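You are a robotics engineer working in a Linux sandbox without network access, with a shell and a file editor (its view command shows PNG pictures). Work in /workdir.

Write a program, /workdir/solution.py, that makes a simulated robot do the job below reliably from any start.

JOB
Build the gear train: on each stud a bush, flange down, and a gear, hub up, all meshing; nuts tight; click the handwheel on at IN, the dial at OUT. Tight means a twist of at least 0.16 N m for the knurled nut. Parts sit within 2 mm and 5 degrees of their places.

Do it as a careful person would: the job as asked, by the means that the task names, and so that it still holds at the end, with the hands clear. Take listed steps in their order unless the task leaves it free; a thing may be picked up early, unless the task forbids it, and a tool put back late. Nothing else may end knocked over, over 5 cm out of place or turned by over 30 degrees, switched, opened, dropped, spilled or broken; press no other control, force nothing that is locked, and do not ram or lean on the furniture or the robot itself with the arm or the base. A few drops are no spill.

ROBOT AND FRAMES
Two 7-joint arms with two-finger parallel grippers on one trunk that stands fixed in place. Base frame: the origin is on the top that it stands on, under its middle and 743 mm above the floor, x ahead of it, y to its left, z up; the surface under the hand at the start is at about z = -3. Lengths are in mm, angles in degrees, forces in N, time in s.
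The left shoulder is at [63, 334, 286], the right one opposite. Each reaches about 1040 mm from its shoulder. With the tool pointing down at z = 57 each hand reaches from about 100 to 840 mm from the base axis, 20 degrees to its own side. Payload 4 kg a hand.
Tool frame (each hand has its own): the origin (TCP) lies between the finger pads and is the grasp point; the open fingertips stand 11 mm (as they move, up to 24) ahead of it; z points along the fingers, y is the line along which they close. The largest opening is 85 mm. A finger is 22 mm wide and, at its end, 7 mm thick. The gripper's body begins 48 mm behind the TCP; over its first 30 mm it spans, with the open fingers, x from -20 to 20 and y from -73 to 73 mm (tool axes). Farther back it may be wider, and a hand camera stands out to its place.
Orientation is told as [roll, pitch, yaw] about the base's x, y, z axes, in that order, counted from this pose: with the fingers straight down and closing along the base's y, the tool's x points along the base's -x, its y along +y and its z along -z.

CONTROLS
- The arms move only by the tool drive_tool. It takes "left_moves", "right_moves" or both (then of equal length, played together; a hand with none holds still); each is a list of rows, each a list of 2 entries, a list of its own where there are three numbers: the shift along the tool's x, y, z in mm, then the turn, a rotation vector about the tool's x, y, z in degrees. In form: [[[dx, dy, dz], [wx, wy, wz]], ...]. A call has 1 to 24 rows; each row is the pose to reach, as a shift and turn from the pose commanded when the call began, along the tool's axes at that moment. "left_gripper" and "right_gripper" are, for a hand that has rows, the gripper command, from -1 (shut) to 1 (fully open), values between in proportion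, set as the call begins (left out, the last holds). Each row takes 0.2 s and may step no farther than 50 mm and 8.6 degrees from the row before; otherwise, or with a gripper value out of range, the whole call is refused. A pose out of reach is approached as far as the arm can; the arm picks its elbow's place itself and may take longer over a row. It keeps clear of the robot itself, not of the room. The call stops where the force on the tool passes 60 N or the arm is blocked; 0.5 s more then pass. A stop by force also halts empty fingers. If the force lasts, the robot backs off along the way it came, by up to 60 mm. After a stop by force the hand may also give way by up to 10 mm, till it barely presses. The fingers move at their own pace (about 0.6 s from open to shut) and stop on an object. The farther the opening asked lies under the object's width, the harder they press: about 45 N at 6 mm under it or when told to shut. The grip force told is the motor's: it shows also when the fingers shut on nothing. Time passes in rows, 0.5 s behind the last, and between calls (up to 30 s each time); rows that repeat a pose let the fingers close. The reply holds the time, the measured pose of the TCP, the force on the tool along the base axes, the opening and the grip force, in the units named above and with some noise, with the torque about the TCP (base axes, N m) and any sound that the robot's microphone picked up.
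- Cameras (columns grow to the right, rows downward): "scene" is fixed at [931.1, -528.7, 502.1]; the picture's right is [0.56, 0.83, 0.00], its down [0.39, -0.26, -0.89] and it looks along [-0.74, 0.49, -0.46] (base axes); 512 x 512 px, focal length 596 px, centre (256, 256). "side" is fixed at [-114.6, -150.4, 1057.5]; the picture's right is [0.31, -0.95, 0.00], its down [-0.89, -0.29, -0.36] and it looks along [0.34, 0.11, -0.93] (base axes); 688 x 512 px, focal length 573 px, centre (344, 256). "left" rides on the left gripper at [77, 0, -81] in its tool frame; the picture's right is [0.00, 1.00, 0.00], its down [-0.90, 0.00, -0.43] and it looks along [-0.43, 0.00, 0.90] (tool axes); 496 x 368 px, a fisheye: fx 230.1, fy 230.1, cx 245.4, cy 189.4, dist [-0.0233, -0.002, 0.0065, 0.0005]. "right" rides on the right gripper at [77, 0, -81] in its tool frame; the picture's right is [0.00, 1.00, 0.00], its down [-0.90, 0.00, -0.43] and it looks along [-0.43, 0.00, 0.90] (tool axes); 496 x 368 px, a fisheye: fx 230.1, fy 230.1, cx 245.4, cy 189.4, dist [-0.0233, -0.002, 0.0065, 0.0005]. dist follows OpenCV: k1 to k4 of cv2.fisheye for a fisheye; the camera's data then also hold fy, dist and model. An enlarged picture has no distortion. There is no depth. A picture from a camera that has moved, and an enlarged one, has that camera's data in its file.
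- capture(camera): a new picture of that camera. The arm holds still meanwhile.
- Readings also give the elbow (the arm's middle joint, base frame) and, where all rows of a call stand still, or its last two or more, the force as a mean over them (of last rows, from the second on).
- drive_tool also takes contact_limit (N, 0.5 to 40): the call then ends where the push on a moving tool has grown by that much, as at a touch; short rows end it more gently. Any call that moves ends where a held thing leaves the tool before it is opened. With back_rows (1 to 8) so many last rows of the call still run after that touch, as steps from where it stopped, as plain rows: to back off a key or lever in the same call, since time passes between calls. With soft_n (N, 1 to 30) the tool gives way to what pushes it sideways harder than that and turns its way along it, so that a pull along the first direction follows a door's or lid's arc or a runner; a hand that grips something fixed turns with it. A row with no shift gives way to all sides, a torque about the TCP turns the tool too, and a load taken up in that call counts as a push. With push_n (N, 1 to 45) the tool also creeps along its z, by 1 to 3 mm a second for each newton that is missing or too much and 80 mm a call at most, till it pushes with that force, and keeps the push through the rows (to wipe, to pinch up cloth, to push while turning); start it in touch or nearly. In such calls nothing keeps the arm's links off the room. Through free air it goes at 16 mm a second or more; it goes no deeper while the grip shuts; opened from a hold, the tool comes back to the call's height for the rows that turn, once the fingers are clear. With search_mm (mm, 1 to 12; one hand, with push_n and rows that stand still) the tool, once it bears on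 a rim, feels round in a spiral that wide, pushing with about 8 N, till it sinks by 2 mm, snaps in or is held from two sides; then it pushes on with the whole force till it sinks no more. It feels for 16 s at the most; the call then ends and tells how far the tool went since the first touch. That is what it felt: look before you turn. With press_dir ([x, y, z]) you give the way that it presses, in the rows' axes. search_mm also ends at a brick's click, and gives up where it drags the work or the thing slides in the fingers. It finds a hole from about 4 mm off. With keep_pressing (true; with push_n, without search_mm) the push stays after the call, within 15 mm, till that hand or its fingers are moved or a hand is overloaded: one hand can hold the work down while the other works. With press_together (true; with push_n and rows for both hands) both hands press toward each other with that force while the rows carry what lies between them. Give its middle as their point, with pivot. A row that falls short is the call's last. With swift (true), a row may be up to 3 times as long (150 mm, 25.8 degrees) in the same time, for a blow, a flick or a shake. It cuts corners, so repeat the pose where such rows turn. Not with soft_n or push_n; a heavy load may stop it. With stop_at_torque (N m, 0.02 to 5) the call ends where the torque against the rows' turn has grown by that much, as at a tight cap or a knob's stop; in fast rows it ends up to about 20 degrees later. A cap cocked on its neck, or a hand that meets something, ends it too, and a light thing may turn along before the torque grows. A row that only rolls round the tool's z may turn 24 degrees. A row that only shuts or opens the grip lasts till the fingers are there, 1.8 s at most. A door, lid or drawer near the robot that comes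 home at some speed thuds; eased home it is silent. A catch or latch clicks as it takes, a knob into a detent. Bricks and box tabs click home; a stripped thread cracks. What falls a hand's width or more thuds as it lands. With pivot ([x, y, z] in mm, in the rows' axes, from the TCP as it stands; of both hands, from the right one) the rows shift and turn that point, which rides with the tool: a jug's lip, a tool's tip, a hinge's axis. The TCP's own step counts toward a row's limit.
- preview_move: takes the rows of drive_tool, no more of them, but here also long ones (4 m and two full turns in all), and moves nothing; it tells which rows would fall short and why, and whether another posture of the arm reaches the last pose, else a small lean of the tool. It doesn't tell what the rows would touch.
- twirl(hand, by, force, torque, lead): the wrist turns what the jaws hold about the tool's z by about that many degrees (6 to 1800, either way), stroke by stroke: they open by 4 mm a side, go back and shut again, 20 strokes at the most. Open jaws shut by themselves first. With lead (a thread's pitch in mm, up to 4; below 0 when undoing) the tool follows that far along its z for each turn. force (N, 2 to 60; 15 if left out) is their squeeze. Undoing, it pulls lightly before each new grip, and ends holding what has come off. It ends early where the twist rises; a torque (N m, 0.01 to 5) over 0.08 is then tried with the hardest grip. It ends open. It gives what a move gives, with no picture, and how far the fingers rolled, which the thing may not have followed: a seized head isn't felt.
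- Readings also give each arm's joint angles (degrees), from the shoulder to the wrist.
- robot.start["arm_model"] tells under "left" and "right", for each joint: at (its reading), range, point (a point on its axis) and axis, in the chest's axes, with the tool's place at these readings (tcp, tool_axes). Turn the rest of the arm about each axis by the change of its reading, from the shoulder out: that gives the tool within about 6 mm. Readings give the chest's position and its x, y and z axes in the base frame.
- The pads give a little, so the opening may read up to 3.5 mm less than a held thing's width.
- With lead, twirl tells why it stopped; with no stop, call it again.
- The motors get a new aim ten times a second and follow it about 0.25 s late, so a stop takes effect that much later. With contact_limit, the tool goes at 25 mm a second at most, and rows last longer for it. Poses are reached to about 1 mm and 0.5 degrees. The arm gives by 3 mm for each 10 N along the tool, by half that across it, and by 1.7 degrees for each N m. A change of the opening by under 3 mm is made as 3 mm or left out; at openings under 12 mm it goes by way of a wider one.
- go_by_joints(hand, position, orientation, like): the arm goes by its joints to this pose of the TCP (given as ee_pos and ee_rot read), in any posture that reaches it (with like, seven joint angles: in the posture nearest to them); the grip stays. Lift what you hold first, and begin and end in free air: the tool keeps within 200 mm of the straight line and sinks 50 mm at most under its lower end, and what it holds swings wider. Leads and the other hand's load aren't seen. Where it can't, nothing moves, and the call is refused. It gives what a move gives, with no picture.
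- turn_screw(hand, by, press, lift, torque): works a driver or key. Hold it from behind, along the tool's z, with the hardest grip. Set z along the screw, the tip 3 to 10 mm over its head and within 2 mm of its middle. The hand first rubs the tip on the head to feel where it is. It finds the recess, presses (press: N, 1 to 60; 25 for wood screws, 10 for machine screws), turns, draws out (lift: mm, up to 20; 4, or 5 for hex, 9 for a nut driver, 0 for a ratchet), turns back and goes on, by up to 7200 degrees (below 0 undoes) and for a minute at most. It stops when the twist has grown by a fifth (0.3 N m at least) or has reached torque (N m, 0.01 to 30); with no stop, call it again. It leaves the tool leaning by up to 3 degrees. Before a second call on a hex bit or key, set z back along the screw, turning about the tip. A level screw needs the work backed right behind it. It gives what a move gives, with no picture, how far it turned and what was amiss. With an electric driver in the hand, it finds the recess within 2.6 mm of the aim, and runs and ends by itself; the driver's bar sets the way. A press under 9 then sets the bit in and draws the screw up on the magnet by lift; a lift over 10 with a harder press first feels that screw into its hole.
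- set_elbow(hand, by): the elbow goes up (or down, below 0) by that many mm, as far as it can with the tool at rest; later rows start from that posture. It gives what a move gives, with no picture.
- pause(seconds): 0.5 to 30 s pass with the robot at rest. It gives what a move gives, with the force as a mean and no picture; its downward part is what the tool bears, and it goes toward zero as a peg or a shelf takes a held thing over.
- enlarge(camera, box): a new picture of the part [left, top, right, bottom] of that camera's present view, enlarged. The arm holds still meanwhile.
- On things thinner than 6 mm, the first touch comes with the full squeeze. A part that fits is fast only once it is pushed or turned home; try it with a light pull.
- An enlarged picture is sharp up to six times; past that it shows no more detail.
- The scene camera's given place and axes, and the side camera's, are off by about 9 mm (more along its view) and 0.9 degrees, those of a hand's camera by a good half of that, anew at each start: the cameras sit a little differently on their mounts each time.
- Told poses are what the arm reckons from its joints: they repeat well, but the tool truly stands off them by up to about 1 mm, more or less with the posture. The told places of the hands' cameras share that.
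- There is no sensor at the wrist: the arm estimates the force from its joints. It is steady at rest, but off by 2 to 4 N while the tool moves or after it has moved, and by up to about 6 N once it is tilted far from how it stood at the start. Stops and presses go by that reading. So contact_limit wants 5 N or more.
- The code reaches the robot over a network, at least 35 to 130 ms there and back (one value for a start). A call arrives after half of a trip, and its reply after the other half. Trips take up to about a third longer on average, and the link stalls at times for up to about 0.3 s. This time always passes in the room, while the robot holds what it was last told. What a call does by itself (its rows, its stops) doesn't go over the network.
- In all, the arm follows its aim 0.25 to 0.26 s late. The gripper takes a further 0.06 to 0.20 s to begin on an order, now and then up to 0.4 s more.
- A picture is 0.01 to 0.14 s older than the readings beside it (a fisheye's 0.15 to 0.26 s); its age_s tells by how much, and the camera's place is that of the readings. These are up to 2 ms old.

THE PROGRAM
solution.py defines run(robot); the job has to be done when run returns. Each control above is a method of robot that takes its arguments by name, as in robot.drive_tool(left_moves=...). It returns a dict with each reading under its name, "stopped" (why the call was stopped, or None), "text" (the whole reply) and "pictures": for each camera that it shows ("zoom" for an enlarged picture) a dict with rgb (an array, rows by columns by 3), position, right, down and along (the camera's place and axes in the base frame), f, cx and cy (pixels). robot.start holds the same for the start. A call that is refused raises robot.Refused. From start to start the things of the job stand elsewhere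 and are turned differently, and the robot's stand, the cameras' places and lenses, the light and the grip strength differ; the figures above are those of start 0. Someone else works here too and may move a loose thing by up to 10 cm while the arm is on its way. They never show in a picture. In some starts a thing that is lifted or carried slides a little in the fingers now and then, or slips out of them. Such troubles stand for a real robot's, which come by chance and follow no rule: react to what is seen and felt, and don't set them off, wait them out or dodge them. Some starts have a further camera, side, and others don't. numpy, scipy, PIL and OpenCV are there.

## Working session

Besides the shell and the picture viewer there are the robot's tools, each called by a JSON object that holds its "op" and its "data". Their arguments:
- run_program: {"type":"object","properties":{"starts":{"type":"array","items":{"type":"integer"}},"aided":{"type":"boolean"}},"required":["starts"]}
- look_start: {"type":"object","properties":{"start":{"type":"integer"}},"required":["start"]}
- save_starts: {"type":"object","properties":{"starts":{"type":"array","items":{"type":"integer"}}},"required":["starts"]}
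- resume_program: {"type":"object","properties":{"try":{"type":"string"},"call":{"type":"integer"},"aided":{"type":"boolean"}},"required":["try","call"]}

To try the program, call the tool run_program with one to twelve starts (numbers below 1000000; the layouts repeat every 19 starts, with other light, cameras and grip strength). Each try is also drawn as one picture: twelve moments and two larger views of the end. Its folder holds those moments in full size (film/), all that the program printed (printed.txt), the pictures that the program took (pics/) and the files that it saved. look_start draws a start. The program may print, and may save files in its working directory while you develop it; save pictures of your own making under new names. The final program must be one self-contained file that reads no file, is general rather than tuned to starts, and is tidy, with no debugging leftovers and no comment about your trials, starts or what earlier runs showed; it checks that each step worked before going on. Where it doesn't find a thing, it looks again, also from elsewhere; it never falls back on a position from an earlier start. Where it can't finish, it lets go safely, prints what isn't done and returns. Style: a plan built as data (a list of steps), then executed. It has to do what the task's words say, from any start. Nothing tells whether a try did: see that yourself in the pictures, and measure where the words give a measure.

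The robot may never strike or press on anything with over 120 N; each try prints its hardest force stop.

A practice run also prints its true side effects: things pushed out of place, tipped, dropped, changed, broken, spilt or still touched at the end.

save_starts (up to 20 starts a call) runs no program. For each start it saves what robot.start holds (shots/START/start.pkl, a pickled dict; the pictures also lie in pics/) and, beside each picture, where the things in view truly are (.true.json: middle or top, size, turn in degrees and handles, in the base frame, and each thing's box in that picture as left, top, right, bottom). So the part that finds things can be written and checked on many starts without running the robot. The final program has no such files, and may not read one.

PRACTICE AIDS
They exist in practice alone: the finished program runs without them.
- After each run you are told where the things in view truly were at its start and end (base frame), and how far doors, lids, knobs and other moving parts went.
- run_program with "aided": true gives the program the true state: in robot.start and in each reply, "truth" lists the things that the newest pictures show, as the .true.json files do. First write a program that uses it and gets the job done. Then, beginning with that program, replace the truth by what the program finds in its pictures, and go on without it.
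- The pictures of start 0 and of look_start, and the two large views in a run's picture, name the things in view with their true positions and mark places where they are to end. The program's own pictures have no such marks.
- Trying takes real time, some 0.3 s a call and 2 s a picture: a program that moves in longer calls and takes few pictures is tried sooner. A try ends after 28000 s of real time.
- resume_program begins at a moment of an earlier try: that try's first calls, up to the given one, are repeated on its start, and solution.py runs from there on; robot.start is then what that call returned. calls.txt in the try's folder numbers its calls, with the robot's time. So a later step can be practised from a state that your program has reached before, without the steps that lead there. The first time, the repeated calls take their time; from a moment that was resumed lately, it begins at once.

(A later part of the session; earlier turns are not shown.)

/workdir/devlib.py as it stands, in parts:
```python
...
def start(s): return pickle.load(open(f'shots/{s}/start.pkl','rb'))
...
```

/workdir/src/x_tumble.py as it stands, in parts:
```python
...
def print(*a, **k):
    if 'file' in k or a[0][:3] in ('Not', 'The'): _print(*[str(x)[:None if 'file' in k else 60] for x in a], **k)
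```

{"op": "run_program", "data": {"starts": [100,101,102,103,104,105,106,107,108,109,110,111]}}

```text
start 100: the program ran to its end; ended at 1877 s after 991 calls; force stops 0; side effects: none; picture: runs/023_start100/film.png
truly, at the start (base frame, mm): gear bush middle [378.0, 593.0, 5.0], turned -12.0 degrees; smallest train gear middle [104.0, 96.0, 4.0], turned 112.0 degrees; gear bush middle [465.0, 354.0, 5.0], turned 32.0 degrees; large train gear middle [97.0, -127.0, 4.0], turned -48.0 degrees; gear bush middle [508.0, 432.0, 5.0], turned 143.0 degrees; small train gear middle [193.0, 500.0, 4.0], turned 133.0 degrees; gear bush middle [17.0, 91.0, 5.0], turned 45.0 degrees; largest train gear middle [201.0, 400.0, 4.0], turned 106.0 degrees; gear bush middle [405.0, -96.0, 5.0], turned 165.0 degrees; medium train gear middle [343.0, -121.0, 4.0], turned 12.0 degrees; knurled nut middle [355.0, 528.0, 1.0], turned 124.0 degrees; knurled nut middle [405.0, -39.0, 1.0], turned 94.0 degrees; knurled nut middle [469.0, 190.0, 1.0], turned 16.0 degrees; handwheel middle [394.0, 447.0, 15.0], turned -38.0 degrees; dial middle [152.0, -256.0, 3.0], turned 74.0 degrees; pen pot middle [563.0, 715.0, 42.0], turned -89.0 degrees
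truly, at the end (base frame, mm): gear bush middle [244.0, 82.0, 29.0], turned -116.0 degrees; smallest train gear middle [244.0, 262.0, 31.0], turned 58.0 degrees; gear bush middle [263.0, 222.0, 29.0], turned 15.0 degrees; large train gear middle [263.0, 223.0, 31.0], turned 52.0 degrees; gear bush middle [266.0, 135.0, 29.0], turned 56.0 degrees; small train gear middle [239.0, 180.0, 31.0], turned -10.0 degrees; gear bush middle [243.0, 262.0, 29.0], turned 27.0 degrees; largest train gear middle [266.0, 135.0, 31.0], turned 120.0 degrees; gear bush middle [238.0, 180.0, 29.0], turned -151.0 degrees; medium train gear middle [245.0, 82.0, 31.0], turned -22.0 degrees; knurled nut middle [265.0, 135.0, 50.0], turned 6.0 degrees; knurled nut middle [239.0, 180.0, 50.0], turned 68.0 degrees; knurled nut middle [262.0, 222.0, 50.0], turned -11.0 degrees; handwheel middle [244.0, 262.0, 57.0], turned -68.0 degrees; dial middle [245.0, 82.0, 45.0], turned 150.0 degrees
gear in mesh on stud 1: the smallest gear is not between the fingers
The gear train is built.

start 101: the program ran to its end; ended at 1600 s after 823 calls; force stops 1, the hardest at 60 N; side effects: none; picture: runs/023_start101/film.png
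truly, at the start (base frame, mm): gear bush middle [635.0, 179.0, 4.0], turned -135.0 degrees; smallest train gear middle [172.0, -31.0, 2.0], turned -80.0 degrees; gear bush middle [569.0, -96.0, 4.0], turned -139.0 degrees; large train gear middle [214.0, -173.0, 2.0], turned 166.0 degrees; gear bush middle [219.0, -97.0, 4.0], turned 111.0 degrees; small train gear middle [721.0, 88.0, 2.0], turned 159.0 degrees; gear bush middle [274.0, 109.0, 4.0], turned -48.0 degrees; largest train gear middle [694.0, -241.0, 2.0], turned 89.0 degrees; gear bush middle [-2.0, -148.0, 4.0], turned -5.0 degrees; medium train gear middle [304.0, -151.0, 2.0], turned -158.0 degrees; knurled nut middle [363.0, 127.0, 0.0], turned -90.0 degrees; knurled nut middle [688.0, -86.0, 0.0], turned 166.0 degrees; knurled nut middle [90.0, -65.0, 0.0], turned 132.0 degrees; handwheel middle [421.0, 186.0, 13.0], turned -113.0 degrees; dial middle [200.0, -310.0, 2.0], turned -79.0 degrees
truly, at the end (base frame, mm): gear bush middle [359.0, -6.0, 28.0], turned -174.0 degrees; smallest train gear middle [483.0, 30.0, 29.0], turned -27.0 degrees; gear bush middle [401.0, 26.0, 28.0], turned -168.0 degrees; large train gear middle [446.0, 6.0, 29.0], turned 164.0 degrees; gear bush middle [446.0, 7.0, 28.0], turned 139.0 degrees; small train gear middle [401.0, 26.0, 29.0], turned 43.0 degrees; gear bush middle [483.0, 31.0, 28.0], turned -59.0 degrees; largest train gear middle [359.0, -5.0, 29.0], turned 95.0 degrees; gear bush middle [305.0, 9.0, 28.0], turned 42.0 degrees; medium train gear middle [305.0, 9.0, 29.0], turned -168.0 degrees; knurled nut middle [445.0, 7.0, 48.0], turned -161.0 degrees; knurled nut middle [401.0, 26.0, 48.0], turned 169.0 degrees; knurled nut middle [359.0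, -5.0, 48.0], turned -140.0 degrees; handwheel middle [483.0, 30.0, 55.0], turned -81.0 degrees; dial middle [305.0, 9.0, 44.0], turned -49.0 degrees
The gear train is built.

start 102: the program ran to its end; ended at 1518 s after 840 calls; force stops 0; side effects: none; picture: runs/023_start102/film.png
truly, at the start (base frame, mm): gear bush middle [176.0, 353.0, 12.0], turned 139.0 degrees; smallest train gear middle [166.0, -113.0, 10.0], turned 27.0 degrees; gear bush middle [109.0, 405.0, 12.0], turned 11.0 degrees; large train gear middle [326.0, 107.0, 10.0], turned 79.0 degrees; gear bush middle [107.0, -61.0, 12.0], turned -95.0 degrees; small train gear middle [-57.0, 325.0, 10.0], turned -117.0 degrees; gear bush middle [60.0, -165.0, 12.0], turned 50.0 degrees; largest train gear middle [404.0, 524.0, 10.0], turned -128.0 degrees; gear bush middle [259.0, 71.0, 12.0], turned 37.0 degrees; medium train gear middle [264.0, -137.0, 10.0], turned 136.0 degrees; knurled nut middle [404.0, 282.0, 8.0], turned 124.0 degrees; knurled nut middle [177.0, 413.0, 8.0], turned -87.0 degrees; knurled nut middle [351.0, -58.0, 8.0], turned -19.0 degrees; handwheel middle [273.0, 326.0, 21.0], turned -55.0 degrees; dial middle [-10.0, -137.0, 10.0], turned -75.0 degrees; calculator middle [408.0, -426.0, 10.0], turned -106.0 degrees
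truly, at the end (base frame, mm): gear bush middle [153.0, 130.0, 36.0], turned 100.0 degrees; smallest train gear middle [167.0, 211.0, 37.0], turned -32.0 degrees; gear bush middle [175.0, 82.0, 36.0], turned -18.0 degrees; large train gear middle [182.0, 170.0, 37.0], turned 19.0 degrees; gear bush middle [182.0, 169.0, 36.0], turned -166.0 degrees; small train gear middle [154.0, 131.0, 37.0], turned 164.0 degrees; gear bush middle [149.0, 32.0, 36.0], turned 50.0 degrees; largest train gear middle [175.0, 82.0, 37.0], turned 100.0 degrees; gear bush middle [167.0, 211.0, 36.0], turned 37.0 degrees; medium train gear middle [149.0, 32.0, 37.0], turned -145.0 degrees; knurled nut middle [153.0, 130.0, 56.0], turned -174.0 degrees; knurled nut middle [175.0, 82.0, 56.0], turned -84.0 degrees; knurled nut middle [182.0, 169.0, 56.0], turned 57.0 degrees; handwheel middle [167.0, 211.0, 63.0], turned 4.0 degrees; dial middle [149.0, 32.0, 52.0], turned -76.0 degrees; parts bin middle [378.0, -825.0, 62.0], turned -8.0 degrees
The gear train is built.

start 103: the program ran to its end; ended at 2197 s after 1092 calls; force stops 0; side effects: none; picture: runs/023_start103/film.png
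truly, at the start (base frame, mm): gear bush middle [1.0, 164.0, 10.0], turned 176.0 degrees; smallest train gear middle [381.0, 198.0, 8.0], turned -72.0 degrees; gear bush middle [-183.0, -57.0, 10.0], turned 67.0 degrees; large train gear middle [459.0, -216.0, 8.0], turned -90.0 degrees; gear bush middle [273.0, -108.0, 10.0], turned 48.0 degrees; small train gear middle [-63.0, 267.0, 8.0], turned 157.0 degrees; gear bush middle [524.0, 50.0, 10.0], turned -167.0 degrees; largest train gear middle [18.0, -149.0, 8.0], turned -69.0 degrees; gear bush middle [443.0, 186.0, 10.0], turned -20.0 degrees; medium train gear middle [449.0, 65.0, 8.0], turned 92.0 degrees; knurled nut middle [116.0, 212.0, 6.0], turned 82.0 degrees; knurled nut middle [409.0, -98.0, 6.0], turned 60.0 degrees; knurled nut middle [396.0, -223.0, 6.0], turned 100.0 degrees; handwheel middle [208.0, 263.0, 19.0], turned -57.0 degrees; dial middle [261.0, 169.0, 8.0], turned 17.0 degrees
truly, at the end (base frame, mm): gear bush middle [213.0, 16.0, 34.0], turned -77.0 degrees; smallest train gear middle [131.0, 26.0, 35.0], turned -63.0 degrees; gear bush middle [311.0, 17.0, 34.0], turned -9.0 degrees; large train gear middle [173.0, 44.0, 35.0], turned -23.0 degrees; gear bush middle [131.0, 26.0, 34.0], turned 27.0 degrees; small train gear middle [214.0, 17.0, 35.0], turned 139.0 degrees; gear bush middle [260.0, 41.0, 34.0], turned -130.0 degrees; largest train gear middle [260.0, 41.0, 35.0], turned -3.0 degrees; gear bush middle [173.0, 43.0, 34.0], turned -90.0 degrees; medium train gear middle [311.0, 17.0, 35.0], turned 13.0 degrees; knurled nut middle [173.0, 43.0, 54.0], turned -4.0 degrees; knurled nut middle [213.0, 17.0, 54.0], turned 48.0 degrees; knurled nut middle [260.0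, 41.0, 54.0], turned 86.0 degrees; handwheel middle [131.0, 26.0, 61.0], turned -72.0 degrees; dial middle [311.0, 17.0, 50.0], turned 2.0 degrees
measure the studs with the left hand: stopped (left hand): the arm was blocked (upper arm on something outside); the commanded pose is now the measured one
bush on stud 2: the bush is not where it was
bush on stud 3: the bush is not in the fingers any more
bush on stud 3: the bush is not in the fingers any more
The gear train is built.

start 104: the program ran to its end; ended at 1900 s after 961 calls; force stops 0; side effects: none; picture: runs/023_start104/film.png
truly, at the start (base frame, mm): gear bush middle [-3.0, 228.0, 4.0], turned 10.0 degrees; smallest train gear middle [93.0, 80.0, 2.0], turned 131.0 degrees; gear bush middle [496.0, 118.0, 4.0], turned -26.0 degrees; large train gear middle [53.0, -122.0, 2.0], turned 15.0 degrees; gear bush middle [313.0, -116.0, 4.0], turned 105.0 degrees; small train gear middle [80.0, 175.0, 2.0], turned 83.0 degrees; gear bush middle [373.0, -204.0, 4.0], turned 30.0 degrees; largest train gear middle [367.0, 371.0, 2.0], turned -45.0 degrees; gear bush middle [151.0, -14.0, 4.0], turned 51.0 degrees; medium train gear middle [203.0, -154.0, 2.0], turned 169.0 degrees; knurled nut middle [408.0, 95.0, 0.0], turned -25.0 degrees; knurled nut middle [204.0, 284.0, 0.0], turned 92.0 degrees; knurled nut middle [350.0, -15.0, 0.0], turned 125.0 degrees; handwheel middle [266.0, 544.0, 13.0], turned 10.0 degrees; dial middle [426.0, -14.0, 2.0], turned -157.0 degrees; calculator middle [523.0, -446.0, 2.0], turned -102.0 degrees
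truly, at the end (base frame, mm): gear bush middle [234.0, 93.0, 28.0], turned -26.0 degrees; smallest train gear middle [243.0, 175.0, 29.0], turned 100.0 degrees; gear bush middle [243.0, 175.0, 28.0], turned -21.0 degrees; large train gear middle [260.0, 134.0, 29.0], turned 24.0 degrees; gear bush middle [260.0, 134.0, 28.0], turned -86.0 degrees; small train gear middle [234.0, 93.0, 29.0], turned 95.0 degrees; gear bush middle [235.0, -5.0, 28.0], turned 77.0 degrees; largest train gear middle [258.0, 46.0, 29.0], turned -122.0 degrees; gear bush middle [258.0, 46.0, 28.0], turned 119.0 degrees; medium train gear middle [235.0, -5.0, 29.0], turned 115.0 degrees; knurled nut middle [234.0, 93.0, 48.0], turned -116.0 degrees; knurled nut middle [258.0, 46.0, 48.0], turned 80.0 degrees; knurled nut middle [260.0, 134.0, 48.0], turned 68.0 degrees; handwheel middle [243.0, 175.0, 55.0], turned -140.0 degrees; dial middle [235.0, -5.0, 44.0], turned 174.0 degrees
bush on stud 1: the bush is not where it was
bush on stud 1: the bush is not in the fingers any more
bush on stud 1: the bush is not in the fingers any more
The gear train is built.

start 105: the program ran to its end; ended at 2211 s after 1030 calls; force stops 1, the hardest at 60 N; side effects: none; picture: runs/023_start105/film.png
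truly, at the start (base frame, mm): gear bush middle [541.0, 364.0, 9.0], turned 74.0 degrees; smallest train gear middle [244.0, -157.0, 7.0], turned -9.0 degrees; gear bush middle [558.0, 118.0, 9.0], turned 56.0 degrees; large train gear middle [62.0, -179.0, 7.0], turned -88.0 degrees; gear bush middle [544.0, 302.0, 9.0], turned -119.0 degrees; small train gear middle [367.0, 417.0, 7.0], turned 176.0 degrees; gear bush middle [135.0, 95.0, 9.0], turned 48.0 degrees; largest train gear middle [634.0, 523.0, 7.0], turned 4.0 degrees; gear bush middle [495.0, 146.0, 9.0], turned 23.0 degrees; medium train gear middle [222.0, 252.0, 7.0], turned -32.0 degrees; knurled nut middle [405.0, -76.0, 5.0], turned -168.0 degrees; knurled nut middle [387.0, -122.0, 5.0], turned -10.0 degrees; knurled nut middle [204.0, 185.0, 5.0], turned 115.0 degrees; handwheel middle [621.0, 82.0, 18.0], turned 29.0 degrees; dial middle [293.0, -111.0, 7.0], turned 41.0 degrees
truly, at the end (base frame, mm): gear bush middle [299.0, 88.0, 33.0], turned 16.0 degrees; smallest train gear middle [412.0, 229.0, 34.0], turned 37.0 degrees; gear bush middle [401.0, 186.0, 33.0], turned 51.0 degrees; large train gear middle [401.0, 186.0, 34.0], turned 1.0 degrees; gear bush middle [349.0, 116.0, 33.0], turned -169.0 degrees; small train gear middle [357.0, 168.0, 34.0], turned 116.0 degrees; gear bush middle [356.0, 168.0, 33.0], turned 40.0 degrees; largest train gear middle [349.0, 116.0, 34.0], turned -36.0 degrees; gear bush middle [411.0, 229.0, 33.0], turned 36.0 degrees; medium train gear middle [300.0, 88.0, 34.0], turned -26.0 degrees; knurled nut middle [356.0, 168.0, 53.0], turned -75.0 degrees; knurled nut middle [349.0, 116.0, 53.0], turned 26.0 degrees; knurled nut middle [401.0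, 186.0, 53.0], turned 74.0 degrees; handwheel middle [412.0, 229.0, 61.0], turned 29.0 degrees; dial middle [300.0, 88.0, 49.0], turned 56.0 degrees
nut tight on stud 2: the nut is not in the fingers any more
nut tight on stud 3: the nut is not in the fingers any more
nut tight on stud 3: the nut is not in the fingers any more
The gear train is built.

start 106: the program ran to its end; ended at 1832 s after 920 calls; force stops 1, the hardest at 60 N; side effects: none; picture: runs/023_start106/film.png
truly, at the start (base frame, mm): gear bush middle [224.0, -59.0, 3.0], turned -66.0 degrees; smallest train gear middle [546.0, -139.0, 1.0], turned -15.0 degrees; gear bush middle [227.0, 184.0, 3.0], turned -107.0 degrees; large train gear middle [446.0, -190.0, 1.0], turned -127.0 degrees; gear bush middle [371.0, 120.0, 3.0], turned -35.0 degrees; small train gear middle [105.0, -16.0, 1.0], turned 109.0 degrees; gear bush middle [642.0, -208.0, 3.0], turned 97.0 degrees; largest train gear middle [43.0, -112.0, 1.0], turned 112.0 degrees; gear bush middle [395.0, -88.0, 3.0], turned 13.0 degrees; medium train gear middle [588.0, 292.0, 1.0], turned -116.0 degrees; knurled nut middle [88.0, 81.0, -2.0], turned 170.0 degrees; knurled nut middle [518.0, 143.0, -2.0], turned 175.0 degrees; knurled nut middle [571.0, 99.0, -2.0], turned -146.0 degrees; handwheel middle [94.0, 180.0, 12.0], turned -85.0 degrees; dial middle [629.0, 107.0, 0.0], turned 166.0 degrees
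truly, at the end (base frame, mm): gear bush middle [388.0, 1.0, 26.0], turned -20.0 degrees; smallest train gear middle [306.0, 8.0, 28.0], turned 45.0 degrees; gear bush middle [434.0, 26.0, 26.0], turned -141.0 degrees; large train gear middle [346.0, 26.0, 28.0], turned -69.0 degrees; gear bush middle [346.0, 26.0, 26.0], turned -30.0 degrees; small train gear middle [388.0, 1.0, 28.0], turned 52.0 degrees; gear bush middle [486.0, 5.0, 27.0], turned 132.0 degrees; largest train gear middle [434.0, 26.0, 28.0], turned 164.0 degrees; gear bush middle [306.0, 7.0, 27.0], turned 43.0 degrees; medium train gear middle [486.0, 5.0, 28.0], turned -51.0 degrees; knurled nut middle [434.0, 27.0, 47.0], turned 111.0 degrees; knurled nut middle [346.0, 25.0, 47.0], turned 175.0 degrees; knurled nut middle [388.0, 1.0, 47.0], turned -173.0 degrees; handwheel middle [306.0, 8.0, 54.0], turned -115.0 degrees; dial middle [486.0, 5.0, 42.0], turned 152.0 degrees
gear in mesh on stud 4: no clear way to stud 4
gear in mesh on stud 4: no clear way to stud 4
gear in mesh on stud 4: no clear way to stud 4
dial clicked on at OUT: no clear way to the dial
dial clicked on at OUT: no clear way to the dial
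The gear train is built.

start 107: the program ran to its end; ended at 1580 s after 797 calls; force stops 0; side effects: none; picture: runs/023_start107/film.png
truly, at the start (base frame, mm): gear bush middle [44.0, 194.0, 5.0], turned -7.0 degrees; smallest train gear middle [430.0, -460.0, 3.0], turned 78.0 degrees; gear bush middle [120.0, 165.0, 5.0], turned -120.0 degrees; large train gear middle [452.0, -347.0, 3.0], turned 128.0 degrees; gear bush middle [227.0, 150.0, 5.0], turned -165.0 degrees; small train gear middle [103.0, 93.0, 3.0], turned -147.0 degrees; gear bush middle [555.0, -287.0, 5.0], turned -178.0 degrees; largest train gear middle [256.0, 270.0, 3.0], turned 116.0 degrees; gear bush middle [595.0, -85.0, 5.0], turned -147.0 degrees; medium train gear middle [415.0, -36.0, 3.0], turned 123.0 degrees; knurled nut middle [248.0, 67.0, 0.0], turned -66.0 degrees; knurled nut middle [92.0, -71.0, 0.0], turned 80.0 degrees; knurled nut middle [496.0, -256.0, 0.0], turned 103.0 degrees; handwheel middle [12.0, -167.0, 14.0], turned -33.0 degrees; dial middle [514.0, -98.0, 2.0], turned -140.0 degrees
truly, at the end (base frame, mm): gear bush middle [348.0, -198.0, 29.0], turned -96.0 degrees; smallest train gear middle [227.0, -66.0, 30.0], turned -174.0 degrees; gear bush middle [329.0, -145.0, 29.0], turned -165.0 degrees; large train gear middle [268.0, -82.0, 30.0], turned 174.0 degrees; gear bush middle [227.0, -66.0, 29.0], turned -176.0 degrees; small train gear middle [279.0, -130.0, 30.0], turned 173.0 degrees; gear bush middle [278.0, -130.0, 29.0], turned -132.0 degrees; largest train gear middle [329.0, -145.0, 30.0], turned 117.0 degrees; gear bush middle [268.0, -82.0, 29.0], turned -118.0 degrees; medium train gear middle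 [349.0, -198.0, 30.0], turned 110.0 degrees; knurled nut middle [268.0, -82.0, 49.0], turned -78.0 degrees; knurled nut middle [279.0, -130.0, 49.0], turned 43.0 degrees; knurled nut middle [329.0, -146.0, 49.0], turned 126.0 degrees; handwheel middle [227.0, -66.0, 56.0], turned 42.0 degrees; dial middle [349.0, -198.0, 44.0], turned -152.0 degrees
gear in mesh on stud 3: the small gear is not in the fingers any more
The gear train is built.

start 108: the program ran to its end; ended at 1645 s after 859 calls; force stops 0; side effects: none; picture: runs/023_start108/film.png
truly, at the start (base frame, mm): gear bush middle [458.0, 228.0, 3.0], turned -97.0 degrees; smallest train gear middle [200.0, 63.0, 1.0], turned 79.0 degrees; gear bush middle [254.0, 324.0, 3.0], turned 165.0 degrees; large train gear middle [461.0, -100.0, 1.0], turned -155.0 degrees; gear bush middle [396.0, 531.0, 3.0], turned -73.0 degrees; small train gear middle [240.0, 171.0, 1.0], turned -65.0 degrees; gear bush middle [580.0, -164.0, 3.0], turned -78.0 degrees; largest train gear middle [372.0, 399.0, 1.0], turned 173.0 degrees; gear bush middle [287.0, -153.0, 3.0], turned -9.0 degrees; medium train gear middle [134.0, -135.0, 1.0], turned 134.0 degrees; knurled nut middle [335.0, 469.0, -2.0], turned -19.0 degrees; knurled nut middle [566.0, 155.0, -2.0], turned -132.0 degrees; knurled nut middle [275.0, -49.0, -2.0], turned -108.0 degrees; handwheel middle [587.0, 404.0, 12.0], turned 162.0 degrees; dial middle [516.0, 52.0, 0.0], turned 87.0 degrees; calculator middle [667.0, -366.0, 0.0], turned -98.0 degrees
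truly, at the end (base frame, mm): gear bush middle [342.0, 234.0, 27.0], turned -112.0 degrees; smallest train gear middle [342.0, 234.0, 28.0], turned -20.0 degrees; gear bush middle [363.0, 194.0, 27.0], turned 135.0 degrees; large train gear middle [363.0, 194.0, 28.0], turned -105.0 degrees; gear bush middle [348.0, 53.0, 27.0], turned -148.0 degrees; small train gear middle [340.0, 151.0, 28.0], turned -166.0 degrees; gear bush middle [368.0, 107.0, 27.0], turned -29.0 degrees; largest train gear middle [368.0, 107.0, 28.0], turned 85.0 degrees; gear bush middle [339.0, 151.0, 27.0], turned 30.0 degrees; medium train gear middle [348.0, 53.0, 28.0], turned 103.0 degrees; knurled nut middle [368.0, 107.0, 47.0], turned -92.0 degrees; knurled nut middle [340.0, 151.0, 47.0], turned -177.0 degrees; knurled nut middle [363.0, 194.0, 47.0], turned -94.0 degrees; handwheel middle [342.0, 234.0, 54.0], turned 133.0 degrees; dial middle [348.0, 53.0, 42.0], turned 72.0 degrees
gear in mesh on stud 1: the smallest gear is not in the fingers any more
gear in mesh on stud 2: the large gear is not in the fingers any more
gear in mesh on stud 4: the largest gear is not in the fingers any more
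The gear train is built.

start 109: the program ran to its end; ended at 1357 s after 708 calls; force stops 0; side effects: none; picture: runs/023_start109/film.png
truly, at the start (base frame, mm): gear bush middle [83.0, 192.0, 8.0], turned -73.0 degrees; smallest train gear middle [308.0, -234.0, 6.0], turned -137.0 degrees; gear bush middle [523.0, 291.0, 8.0], turned -124.0 degrees; large train gear middle [152.0, -64.0, 6.0], turned 41.0 degrees; gear bush middle [304.0, 461.0, 8.0], turned 39.0 degrees; small train gear middle [516.0, 193.0, 6.0], turned -79.0 degrees; gear bush middle [545.0, -137.0, 8.0], turned 89.0 degrees; largest train gear middle [383.0, 425.0, 6.0], turned -4.0 degrees; gear bush middle [382.0, -116.0, 8.0], turned -76.0 degrees; medium train gear middle [557.0, -44.0, 6.0], turned -98.0 degrees; knurled nut middle [486.0, -123.0, 4.0], turned 119.0 degrees; knurled nut middle [437.0, -74.0, 4.0], turned 79.0 degrees; knurled nut middle [368.0, -54.0, 4.0], turned 17.0 degrees; handwheel middle [185.0, 369.0, 17.0], turned -17.0 degrees; dial middle [268.0, -151.0, 6.0], turned 29.0 degrees; calculator middle [629.0, -377.0, 6.0], turned -97.0 degrees
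truly, at the end (base frame, mm): gear bush middle [293.0, 216.0, 32.0], turned -90.0 degrees; smallest train gear middle [293.0, 216.0, 33.0], turned -169.0 degrees; gear bush middle [292.0, 134.0, 32.0], turned -175.0 degrees; large train gear middle [315.0, 177.0, 33.0], turned 73.0 degrees; gear bush middle [321.0, 90.0, 32.0], turned -38.0 degrees; small train gear middle [292.0, 134.0, 33.0], turned 163.0 degrees; gear bush middle [303.0, 37.0, 32.0], turned 119.0 degrees; largest train gear middle [321.0, 90.0, 33.0], turned -19.0 degrees; gear bush middle [314.0, 177.0, 32.0], turned -44.0 degrees; medium train gear middle [303.0, 37.0, 33.0], turned -116.0 degrees; knurled nut middle [321.0, 90.0, 52.0], turned 103.0 degrees; knurled nut middle [292.0, 134.0, 52.0], turned 156.0 degrees; knurled nut middle [314.0, 177.0, 52.0], turned 48.0 degrees; handwheel middle [293.0, 216.0, 59.0], turned -92.0 degrees; dial middle [303.0, 37.0, 48.0], turned 45.0 degrees; calculator middle [629.0, -377.0, 6.0], turned -97.0 degrees
The gear train is built.

start 110: the program ran to its end; ended at 1419 s after 736 calls; force stops 0; side effects: none; picture: runs/023_start110/film.png
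truly, at the start (base frame, mm): gear bush middle [498.0, 223.0, 3.0], turned 64.0 degrees; smallest train gear middle [188.0, -55.0, 1.0], turned -35.0 degrees; gear bush middle [603.0, 207.0, 3.0], turned -67.0 degrees; large train gear middle [198.0, -168.0, 1.0], turned 81.0 degrees; gear bush middle [461.0, 285.0, 3.0], turned -31.0 degrees; small train gear middle [564.0, 431.0, 1.0], turned 0.0 degrees; gear bush middle [234.0, 73.0, 3.0], turned 144.0 degrees; largest train gear middle [321.0, 494.0, 1.0], turned 130.0 degrees; gear bush middle [261.0, -252.0, 3.0], turned 19.0 degrees; medium train gear middle [453.0, -95.0, 1.0], turned 50.0 degrees; knurled nut middle [464.0, -27.0, -1.0], turned 140.0 degrees; knurled nut middle [243.0, 123.0, -1.0], turned -157.0 degrees; knurled nut middle [195.0, 160.0, -1.0], turned 57.0 degrees; handwheel middle [140.0, 257.0, 12.0], turned 140.0 degrees; dial middle [161.0, -249.0, 1.0], turned 77.0 degrees
truly, at the end (base frame, mm): gear bush middle [366.0, 145.0, 27.0], turned 33.0 degrees; smallest train gear middle [350.0, 186.0, 28.0], turned 13.0 degrees; gear bush middle [361.0, 58.0, 27.0], turned -112.0 degrees; large train gear middle [366.0, 145.0, 28.0], turned 137.0 degrees; gear bush middle [338.0, 106.0, 27.0], turned -65.0 degrees; small train gear middle [338.0, 105.0, 28.0], turned -88.0 degrees; gear bush middle [350.0, 187.0, 27.0], turned 148.0 degrees; largest train gear middle [362.0, 58.0, 28.0], turned 92.0 degrees; gear bush middle [336.0, 8.0, 27.0], turned 50.0 degrees; medium train gear middle [336.0, 7.0, 28.0], turned 50.0 degrees; knurled nut middle [361.0, 58.0, 47.0], turned 142.0 degrees; knurled nut middle [366.0, 145.0, 47.0], turned -93.0 degrees; knurled nut middle [338.0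, 105.0, 47.0], turned -19.0 degrees; handwheel middle [350.0, 186.0, 55.0], turned 113.0 degrees; dial middle [336.0, 7.0, 43.0], turned 108.0 degrees
The gear train is built.

start 111: the program ran to its end; ended at 1590 s after 836 calls; force stops 0; side effects: none; picture: runs/023_start111/film.png
truly, at the start (base frame, mm): gear bush middle [331.0, 7.0, 9.0], turned -1.0 degrees; smallest train gear middle [253.0, -342.0, 7.0], turned -96.0 degrees; gear bush middle [186.0, -327.0, 9.0], turned -137.0 degrees; large train gear middle [582.0, -114.0, 7.0], turned 38.0 degrees; gear bush middle [362.0, -37.0, 9.0], turned 175.0 degrees; small train gear middle [211.0, -10.0, 7.0], turned 31.0 degrees; gear bush middle [554.0, -436.0, 9.0], turned 108.0 degrees; largest train gear middle [51.0, -147.0, 7.0], turned 54.0 degrees; gear bush middle [462.0, -454.0, 9.0], turned -168.0 degrees; medium train gear middle [567.0, -555.0, 7.0], turned -58.0 degrees; knurled nut middle [504.0, -353.0, 4.0], turned 31.0 degrees; knurled nut middle [192.0, -271.0, 4.0], turned -109.0 degrees; knurled nut middle [419.0, -30.0, 4.0], turned -139.0 degrees; handwheel middle [350.0, 109.0, 18.0], turned -55.0 degrees; dial middle [343.0, -350.0, 6.0], turned 58.0 degrees
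truly, at the end (base frame, mm): gear bush middle [348.0, -152.0, 33.0], turned -24.0 degrees; smallest train gear middle [307.0, -135.0, 34.0], turned -94.0 degrees; gear bush middle [359.0, -199.0, 33.0], turned -18.0 degrees; large train gear middle [348.0, -152.0, 34.0], turned -16.0 degrees; gear bush middle [307.0, -134.0, 33.0], turned -170.0 degrees; small train gear middle [359.0, -199.0, 34.0], turned -29.0 degrees; gear bush middle [429.0, -268.0, 33.0], turned 135.0 degrees; largest train gear middle [409.0, -214.0, 34.0], turned 110.0 degrees; gear bush middle [409.0, -214.0, 33.0], turned -130.0 degrees; medium train gear middle [429.0, -268.0, 34.0], turned -75.0 degrees; knurled nut middle [409.0, -215.0, 53.0], turned 48.0 degrees; knurled nut middle [359.0, -199.0, 53.0], turned -137.0 degrees; knurled nut middle [349.0, -152.0, 53.0], turned -151.0 degrees; handwheel middle [307.0, -135.0, 60.0], turned -25.0 degrees; dial middle [429.0, -268.0, 49.0], turned 74.0 degrees
bush on stud 3: the bush is not where it was
The gear train is built.
```

```bash
cd /workdir && cp -r src src_v4; grep -n -B3 -A3 "blocked" runs/023_start103/log.txt | cut -c1-260 | head -12; head -30 runs/023_start103/calls.txt | cut -c1-330; for k in 101 105 106; do grep -B4 -A2 "passed its limit" runs/023_start$k/log.txt | cut -c1-200; echo; done; grep -B5 "not between" runs/023_start100/log.txt | cut -c1-200; grep -c REFUSED runs/023*/log.txt; grep -h "blocked" runs/*/log.txt | cut -c1-200
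```

```text
1-[0 0s] ===== find the board
2-[4 0s] ===== measure the studs with the left hand
3:[25 59s]    go_by_joints {'stopped': 'stopped (left hand): the arm was blocked (upper arm on something outside) (M)', 'the left upper arm leant on something, up to 36 N': '', 'stops so far': 1, 'stopped (left hand)': 'the arm was blocked (upper arm on someth
4:[25 59s] TROUBLE measure the studs with the left hand stopped (left hand): the arm was blocked (upper arm on something outside); the commanded pose is now the measured one
5-[25 59s] ===== measure the studs with the left hand
6-[26 63s]    go_by_joints {'the left upper arm leant on something, up to 20 N': '', 'stops so far': 1}
7-[27 67s]    go_by_joints {'stops so far': 1}
1 0.1 s capture
2 0.6 s capture
3 1.1 s capture
4 1.6 s capture
5 5.8 s go_by_joints
6 6.9 s pause
7 7.0 s enlarge
8 7.4 s enlarge
9 7.6 s enlarge
10 7.7 s enlarge
11 7.9 s enlarge
12 8.1 s enlarge
13 11.7 s go_by_joints
14 15.3 s go_by_joints
15 16.4 s pause
16 16.4 s enlarge
17 16.6 s enlarge
18 16.8 s enlarge
19 16.9 s enlarge
20 17.1 s enlarge
21 21.7 s go_by_joints
22 33.6 s go_by_joints
23 36.2 s go_by_joints
24 47.9 s go_by_joints
25 58.7 s go_by_joints
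26 62.8 s go_by_joints
27 66.9 s go_by_joints
28 68.0 s pause
29 68.0 s enlarge
30 68.4 s enlarge
[357 459s] wrung 9.83 9.33 []
[358 460s] press 0.0:41 0.0:45 9.33 []
[361 463s] wrung 9.33 8.53 []
[362 463s] press 0.0:43 -0.1:47 8.43 []
[363 465s]    drive_tool {'stopped': 'stopped in row 1 (left hand): the force on the tool passed its limit at 60 N (the readings are from after the stop) (M)', 'stops so far': '1, the hardest at 60 N'
[364 466s]    drive_tool {'stops so far': '1, the hardest at 60 N'}
[365 466s]    drive_tool {'stops so far': '1, the hardest at 60 N'}

[347 442s] wrung 13.44 8.94 []
[349 444s] press 0.0:29 -0.1:38 -0.1:43 8.85 []
[352 446s] wrung 8.85 3.34 []
[355 449s] press -0.0:29 -0.0:37 -0.1:44 -0.2:46 3.15 []
[356 450s]    drive_tool {'stopped': 'stopped in row 1 (left hand): the force on the tool passed its limit at 60 N (the readings are from after the stop) (M)', 'stops so far': '1, the hardest at 60 N'
[357 451s]    drive_tool {'stops so far': '1, the hardest at 60 N'}
[358 452s]    drive_tool {'stops so far': '1, the hardest at 60 N'}

[354 451s] wrung 11.49 6.09 []
[356 452s] press 0.0:29 0.0:38 -0.1:42 5.99 []
[359 455s] wrung 5.99 5.49 []
[368 464s] press 0.0:1 -2.8:3 -2.9:13 -2.9:23 -3.0:33 -3.0:41 -3.1:43 -3.3:48 4.89 []
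[369 465s]    drive_tool {'stopped': 'stopped in row 1 (right hand): the force on the tool passed its limit at 60 N (the readings are from after the stop) (M)', 'stops so far': '1, the hardest at 60 N
[370 466s]    drive_tool {'stops so far': '1, the hardest at 60 N'}
[371 467s]    drive_tool {'stops so far': '1, the hardest at 60 N'}

[359 449s] on stud bush [ 0.1  -0.17 -2.  ] 0.94 []
[360 450s] ===== gear in mesh on stud 1
[368 471s] take smallest gear right [103.92  95.74  -6.91] lean 0.0 50.78
[371 473s] recognise smallest gear [103.51  95.74  -6.91] [0.35 0.78 0.33 0.13 0.15] 0.77
[374 478s] gripped 0.0 [ 0.09 -0.04 34.11] true []
[375 479s] TROUBLE gear in mesh on stud 1 the smallest gear is not between the fingers
runs/023_start100/log.txt:1
runs/023_start101/log.txt:0
runs/023_start102/log.txt:0
runs/023_start103/log.txt:5
runs/023_start104/log.txt:2
runs/023_start105/log.txt:1
runs/023_start106/log.txt:2
runs/023_start107/log.txt:2
runs/023_start108/log.txt:0
runs/023_start109/log.txt:0
runs/023_start110/log.txt:1
runs/023_start111/log.txt:0
[915 2049s]    drive_tool {'stopped': 'stopped in row 2 (left hand): the arm was blocked (M)', 'the left wrist leant on something, up to 41 N': '', 'stops so far': 1}
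[296 360s]    go_by_joints {'stopped': 'stopped (left hand): the arm was blocked (hand on something outside) (M)', 'the left wrist leant on something, up to 88 N': '', 'hardest press of base, trunk or
[296 360s] TROUBLE bush on stud 4 stopped (left hand): the arm was blocked (hand on something outside); the commanded pose is now the measured one
[25 59s]    go_by_joints {'stopped': 'stopped (left hand): the arm was blocked (upper arm on something outside) (M)', 'the left upper arm leant on something, up to 36 N': '', 'stops so far': 1, 'stopp
[25 59s] TROUBLE measure the studs with the left hand stopped (left hand): the arm was blocked (upper arm on something outside); the commanded pose is now the measured one
```

View /workdir/runs/023_start103/film.png

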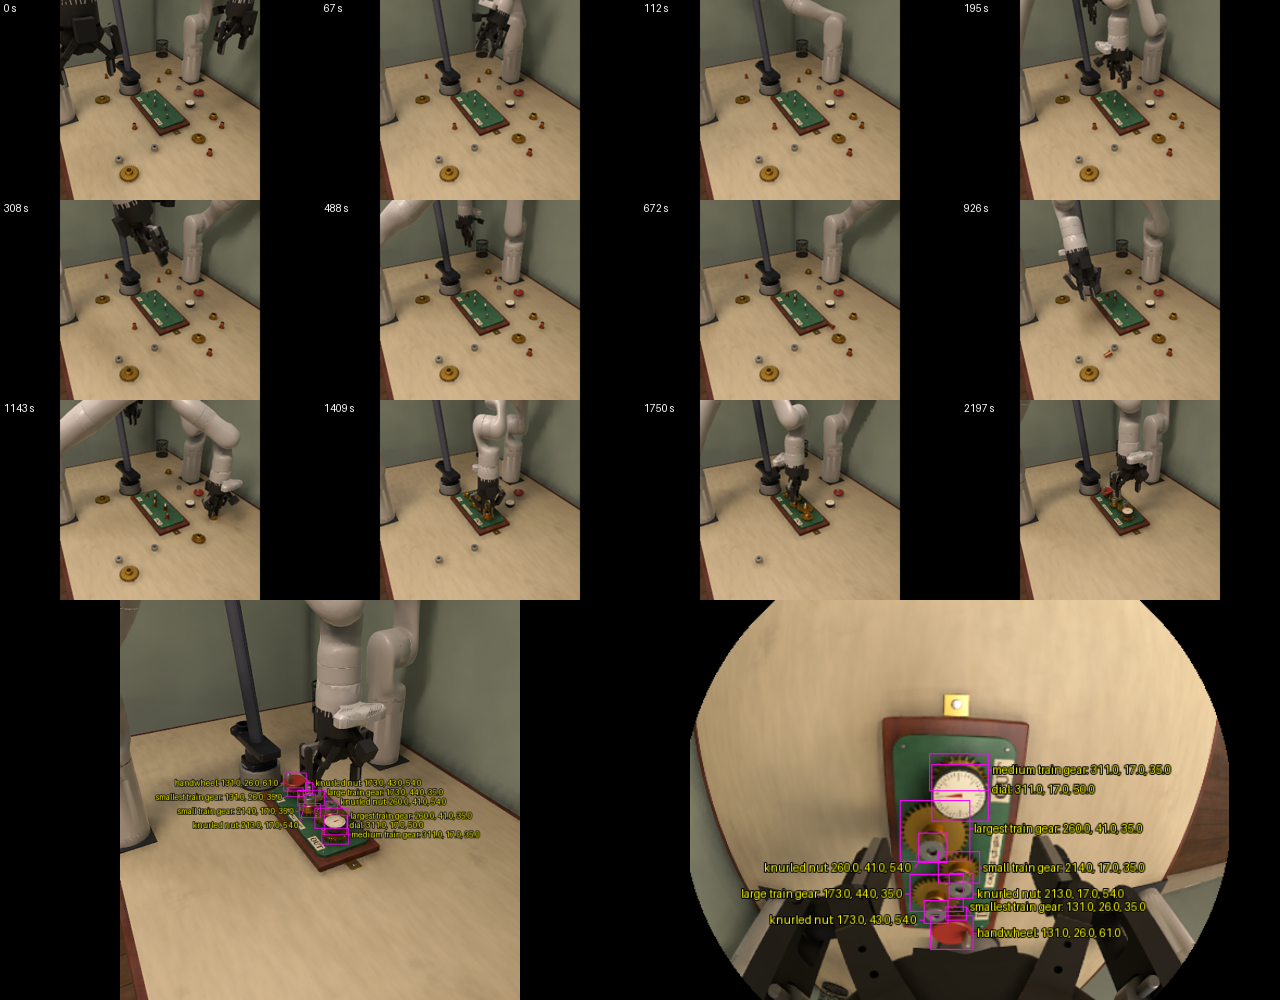

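```bash
cd /workdir && grep "leant" runs/*/log.txt | sed -E "s/ +/ /g" | cut -c1-420; ls runs/023_start103 | grep -v pkl; grep -B6 -A1 "no clear way" runs/023_start106/log.txt | cut -c1-170 | head -40; cp solution.py sol_keep.py; cat > solution.py <<'EOF'
def run(robot):
    print({k: v for k, v in robot.start.items() if k not in ('pictures', 'arm_model', 'text')})
EOF
```

```text
runs/021_start11/log.txt:[915 2049s] drive_tool {'stopped': 'stopped in row 2 (left hand): the arm was blocked (M)', 'the left wrist leant on something, up to 41 N': '', 'stops so far': 1}
runs/022_start19/log.txt:[296 360s] go_by_joints {'stopped': 'stopped (left hand): the arm was blocked (hand on something outside) (M)', 'the left wrist leant on something, up to 88 N': '', 'hardest press of base, trunk or arm so far': '84 N', 'stops so far': 1, 'stopped (left hand)': 'the arm was blocked (hand on something outside) (M)'}
runs/022_start19/log.txt:[297 363s] go_by_joints {'the left wrist leant on something, up to 7 N': '', 'hardest press of base, trunk or arm so far': '84 N', 'stops so far': 1}
runs/022_start19/log.txt:[298 366s] go_by_joints {'the left wrist leant on something, up to 9 N': '', 'hardest press of base, trunk or arm so far': '84 N', 'stops so far': 1}
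runs/022_start19/log.txt:[299 367s] pause {'the left wrist leant on something, up to 7 N': '', 'hardest press of base, trunk or arm so far': '84 N', 'stops so far': 1}
runs/022_start19/log.txt:[302 372s] go_by_joints {'the left wrist leant on something, up to 9 N': '', 'hardest press of base, trunk or arm so far': '84 N', 'stops so far': 1}
runs/022_start19/log.txt:[303 373s] pause {'the left wrist leant on something, up to 9 N': '', 'hardest press of base, trunk or arm so far': '84 N', 'stops so far': 1}
runs/022_start19/log.txt:[305 377s] go_by_joints {'the left wrist leant on something, up to 10 N': '', 'hardest press of base, trunk or arm so far': '84 N', 'stops so far': 1}
runs/023_start103/log.txt:[25 59s] go_by_joints {'stopped': 'stopped (left hand): the arm was blocked (upper arm on something outside) (M)', 'the left upper arm leant on something, up to 36 N': '', 'stops so far': 1, 'stopped (left hand)': 'the arm was blocked (upper arm on something outside) (M)'}
runs/023_start103/log.txt:[26 63s] go_by_joints {'the left upper arm leant on something, up to 20 N': '', 'stops so far': 1}
calls.txt
film
film.png
log.txt
pics
printed.txt
solution.py
[522 699s]    drive_tool {'stops so far': '1, the hardest at 60 N'}
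[523 700s]    pause {'stops so far': '1, the hardest at 60 N'}
[524 700s] grip score 0.57
[524 700s] gripped 23.7 [ 0.01 -0.18 34.14] true []
[525 701s]    drive_tool {'stops so far': '1, the hardest at 60 N'}
[526 702s]    drive_tool {'stops so far': '1, the hardest at 60 N'}
[526 702s] TROUBLE gear in mesh on stud 4 no clear way to stud 4
[526 702s] ===== gear in mesh on stud 4
--
[549 752s]    go_by_joints {'stops so far': '1, the hardest at 60 N'}
[550 754s]    go_by_joints {'stops so far': '1, the hardest at 60 N'}
[551 759s]    go_by_joints {'stops so far': '1, the hardest at 60 N'}
[552 762s]    go_by_joints {'stops so far': '1, the hardest at 60 N'}
[553 767s]    go_by_joints {'stops so far': '1, the hardest at 60 N'}
[554 770s]    go_by_joints {'stops so far': '1, the hardest at 60 N'}
[554 770s] TROUBLE gear in mesh on stud 4 no clear way to stud 4
[554 770s] ===== gear in mesh on stud 4
--
[581 826s]    go_by_joints {'stops so far': '1, the hardest at 60 N'}
[582 826s] REFUSED go_by_joints it found no way there; nothing moved
[582 826s] refused leg left [-138.4  -42.3  102.1   83.6    7.4   66.8   74.1] [-136.62  -63.73   64.93   52.14  -25.18   57.45   58.21] [ -84.57 -158.72  344.49   -0.61 
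[583 831s]    go_by_joints {'stops so far': '1, the hardest at 60 N'}
[584 831s] REFUSED go_by_joints it found no way there; nothing moved
[584 831s] refused leg left [-131.1  -45.9  109.9   57.5  -53.5   78.    62.3] [-126.6   -62.92   85.85   31.86  -84.1    75.71   38.5 ] [-131.71 -195.83  686.08  184.95 
[584 831s] TROUBLE gear in mesh on stud 4 no clear way to stud 4
[584 831s] ===== gear in mesh on stud 4
--
[885 1758s]    pause {'stops so far': '1, the hardest at 60 N'}
[886 1758s] on stud handwheel [-0.04  0.4  16.95] 0.63 []
[887 1759s]    drive_tool {'stops so far': '1, the hardest at 60 N'}
[887 1759s] ===== dial clicked on at OUT
[888 1763s]    go_by_joints {'stops so far': '1, the hardest at 60 N'}
[889 1768s]    go_by_joints {'stops so far': '1, the hardest at 60 N'}
[889 1768s] TROUBLE dial clicked on at OUT no clear way to the dial
[889 1768s] ===== dial clicked on at OUT
[889 1768s] TROUBLE dial clicked on at OUT no clear way to the dial
[889 1768s] ===== dial clicked on at OUT
```

{"op": "resume_program", "data": {"try": "023_start103", "call": 25}}

```text
start 103: the program ran to its end; ended at 59 s after 0 calls; force stops 0; side effects: none; picture: runs/024_start103/film.png
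truly, at the start (base frame, mm): gear bush middle [1.0, 164.0, 10.0], turned 176.0 degrees; smallest train gear middle [381.0, 198.0, 8.0], turned -72.0 degrees; gear bush middle [-183.0, -57.0, 10.0], turned 67.0 degrees; large train gear middle [459.0, -216.0, 8.0], turned -90.0 degrees; gear bush middle [273.0, -108.0, 10.0], turned 48.0 degrees; small train gear middle [-63.0, 267.0, 8.0], turned 157.0 degrees; gear bush middle [524.0, 50.0, 10.0], turned -167.0 degrees; largest train gear middle [18.0, -149.0, 8.0], turned -69.0 degrees; gear bush middle [443.0, 186.0, 10.0], turned -20.0 degrees; medium train gear middle [449.0, 65.0, 8.0], turned 92.0 degrees; knurled nut middle [116.0, 212.0, 6.0], turned 82.0 degrees; knurled nut middle [409.0, -98.0, 6.0], turned 60.0 degrees; knurled nut middle [396.0, -223.0, 6.0], turned 100.0 degrees; handwheel middle [208.0, 263.0, 19.0], turned -57.0 degrees; dial middle [261.0, 169.0, 8.0], turned 17.0 degrees
truly, at the end (base frame, mm): gear bush middle [1.0, 164.0, 10.0], turned 176.0 degrees; smallest train gear middle [381.0, 198.0, 8.0], turned -72.0 degrees; gear bush middle [-183.0, -57.0, 10.0], turned 67.0 degrees; large train gear middle [459.0, -216.0, 8.0], turned -90.0 degrees; gear bush middle [273.0, -108.0, 10.0], turned 48.0 degrees; small train gear middle [-63.0, 267.0, 8.0], turned 157.0 degrees; gear bush middle [524.0, 50.0, 10.0], turned -167.0 degrees; largest train gear middle [18.0, -149.0, 8.0], turned -69.0 degrees; gear bush middle [443.0, 186.0, 10.0], turned -20.0 degrees; medium train gear middle [449.0, 65.0, 8.0], turned 92.0 degrees; knurled nut middle [116.0, 212.0, 6.0], turned 82.0 degrees; knurled nut middle [409.0, -98.0, 6.0], turned 60.0 degrees; knurled nut middle [396.0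, -223.0, 6.0], turned 100.0 degrees; handwheel middle [208.0, 263.0, 19.0], turned -57.0 degrees; dial middle [261.0, 169.0, 8.0], turned 17.0 degrees
{'stopped': 'stopped (left hand): the arm was blocked (upper arm on something outside); the commanded pose is now the measured one', 'clock': 58.7, 'left_ee_pos': [73.4, 113.1, 965.8], 'left_ee_rot': [-165.5, 2.7, -41.5], 'left_contact_force': [-4.1, 4.2, 2.9], 'left_wrist_torque': [0.22, 0.51, 0.4], 'left_width': 85.3, 'left_grasp_force': 0.0, 'left_joint angles': [26.0, -24.7, -22.4, 113.0, 5.1, -86.0, 4.2], 'left_elbow': [-97.8, 412.9, 667.1], 'right_ee_pos': [387.8, -656.2, 224.1], 'right_ee_rot': [-0.2, 0.0, -82.9], 'right_contact_force': [-0.2, 1.1, 1.0], 'right_wrist_torque': [-0.02, 0.13, 0.05], 'right_width': 85.3, 'right_grasp_force': 0.2, 'right_joint angles': [-45.7, 25.2, -1.1, 89.9, 0.7, 65.1, 141.5], 'right_elbow': [181.1, -462.1, 667.0], 'the left upper arm leant on something, up to 36 N': '', 'chest position': [-0.1, -0.2, 285.6], 'chest axes': [[1.0, 0.0, 0.0], [0.0, 1.0, 0.0003], [0.0, -0.0003, 1.0]], 'stops so far': 1, 'stopped (left hand)': 'the arm was blocked (upper arm on something outside); the commanded pose is now the measured one'}
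```

{"op": "resume_program", "data": {"try": "023_start103", "call": 24}}

```text
start 103: the program ran to its end; ended at 48 s after 0 calls; force stops 0; side effects: none; picture: runs/025_start103/film.png
truly, at the start (base frame, mm): gear bush middle [1.0, 164.0, 10.0], turned 176.0 degrees; smallest train gear middle [381.0, 198.0, 8.0], turned -72.0 degrees; gear bush middle [-183.0, -57.0, 10.0], turned 67.0 degrees; large train gear middle [459.0, -216.0, 8.0], turned -90.0 degrees; gear bush middle [273.0, -108.0, 10.0], turned 48.0 degrees; small train gear middle [-63.0, 267.0, 8.0], turned 157.0 degrees; gear bush middle [524.0, 50.0, 10.0], turned -167.0 degrees; largest train gear middle [18.0, -149.0, 8.0], turned -69.0 degrees; gear bush middle [443.0, 186.0, 10.0], turned -20.0 degrees; medium train gear middle [449.0, 65.0, 8.0], turned 92.0 degrees; knurled nut middle [116.0, 212.0, 6.0], turned 82.0 degrees; knurled nut middle [409.0, -98.0, 6.0], turned 60.0 degrees; knurled nut middle [396.0, -223.0, 6.0], turned 100.0 degrees; handwheel middle [208.0, 263.0, 19.0], turned -57.0 degrees; dial middle [261.0, 169.0, 8.0], turned 17.0 degrees
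truly, at the end (base frame, mm): gear bush middle [1.0, 164.0, 10.0], turned 176.0 degrees; smallest train gear middle [381.0, 198.0, 8.0], turned -72.0 degrees; gear bush middle [-183.0, -57.0, 10.0], turned 67.0 degrees; large train gear middle [459.0, -216.0, 8.0], turned -90.0 degrees; gear bush middle [273.0, -108.0, 10.0], turned 48.0 degrees; small train gear middle [-63.0, 267.0, 8.0], turned 157.0 degrees; gear bush middle [524.0, 50.0, 10.0], turned -167.0 degrees; largest train gear middle [18.0, -149.0, 8.0], turned -69.0 degrees; gear bush middle [443.0, 186.0, 10.0], turned -20.0 degrees; medium train gear middle [449.0, 65.0, 8.0], turned 92.0 degrees; knurled nut middle [116.0, 212.0, 6.0], turned 82.0 degrees; knurled nut middle [409.0, -98.0, 6.0], turned 60.0 degrees; knurled nut middle [396.0, -223.0, 6.0], turned 100.0 degrees; handwheel middle [208.0, 263.0, 19.0], turned -57.0 degrees; dial middle [261.0, 169.0, 8.0], turned 17.0 degrees
{'stopped': None, 'clock': 47.9, 'left_ee_pos': [276.9, 115.3, 857.6], 'left_ee_rot': [-161.1, 2.3, 116.7], 'left_contact_force': [-3.2, 0.9, 4.4], 'left_wrist_torque': [-0.53, 0.57, 0.14], 'left_width': 85.3, 'left_grasp_force': 0.0, 'left_joint angles': [-50.1, -14.5, -97.2, 112.4, 145.1, 107.1, -29.5], 'left_elbow': [-20.8, 251.9, 692.1], 'right_ee_pos': [387.9, -656.2, 224.3], 'right_ee_rot': [-0.2, 0.0, -82.9], 'right_contact_force': [0.5, 1.5, 0.8], 'right_wrist_torque': [-0.15, 0.25, 0.05], 'right_width': 85.3, 'right_grasp_force': 0.2, 'right_joint angles': [-45.7, 25.2, -1.1, 89.9, 0.7, 65.1, 141.5], 'right_elbow': [181.1, -462.1, 667.0], 'chest position': [-0.1, -0.1, 285.6], 'chest axes': [[1.0, 0.0, 0.0], [0.0, 1.0, 0.0], [0.0, 0.0, 1.0]]}
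```

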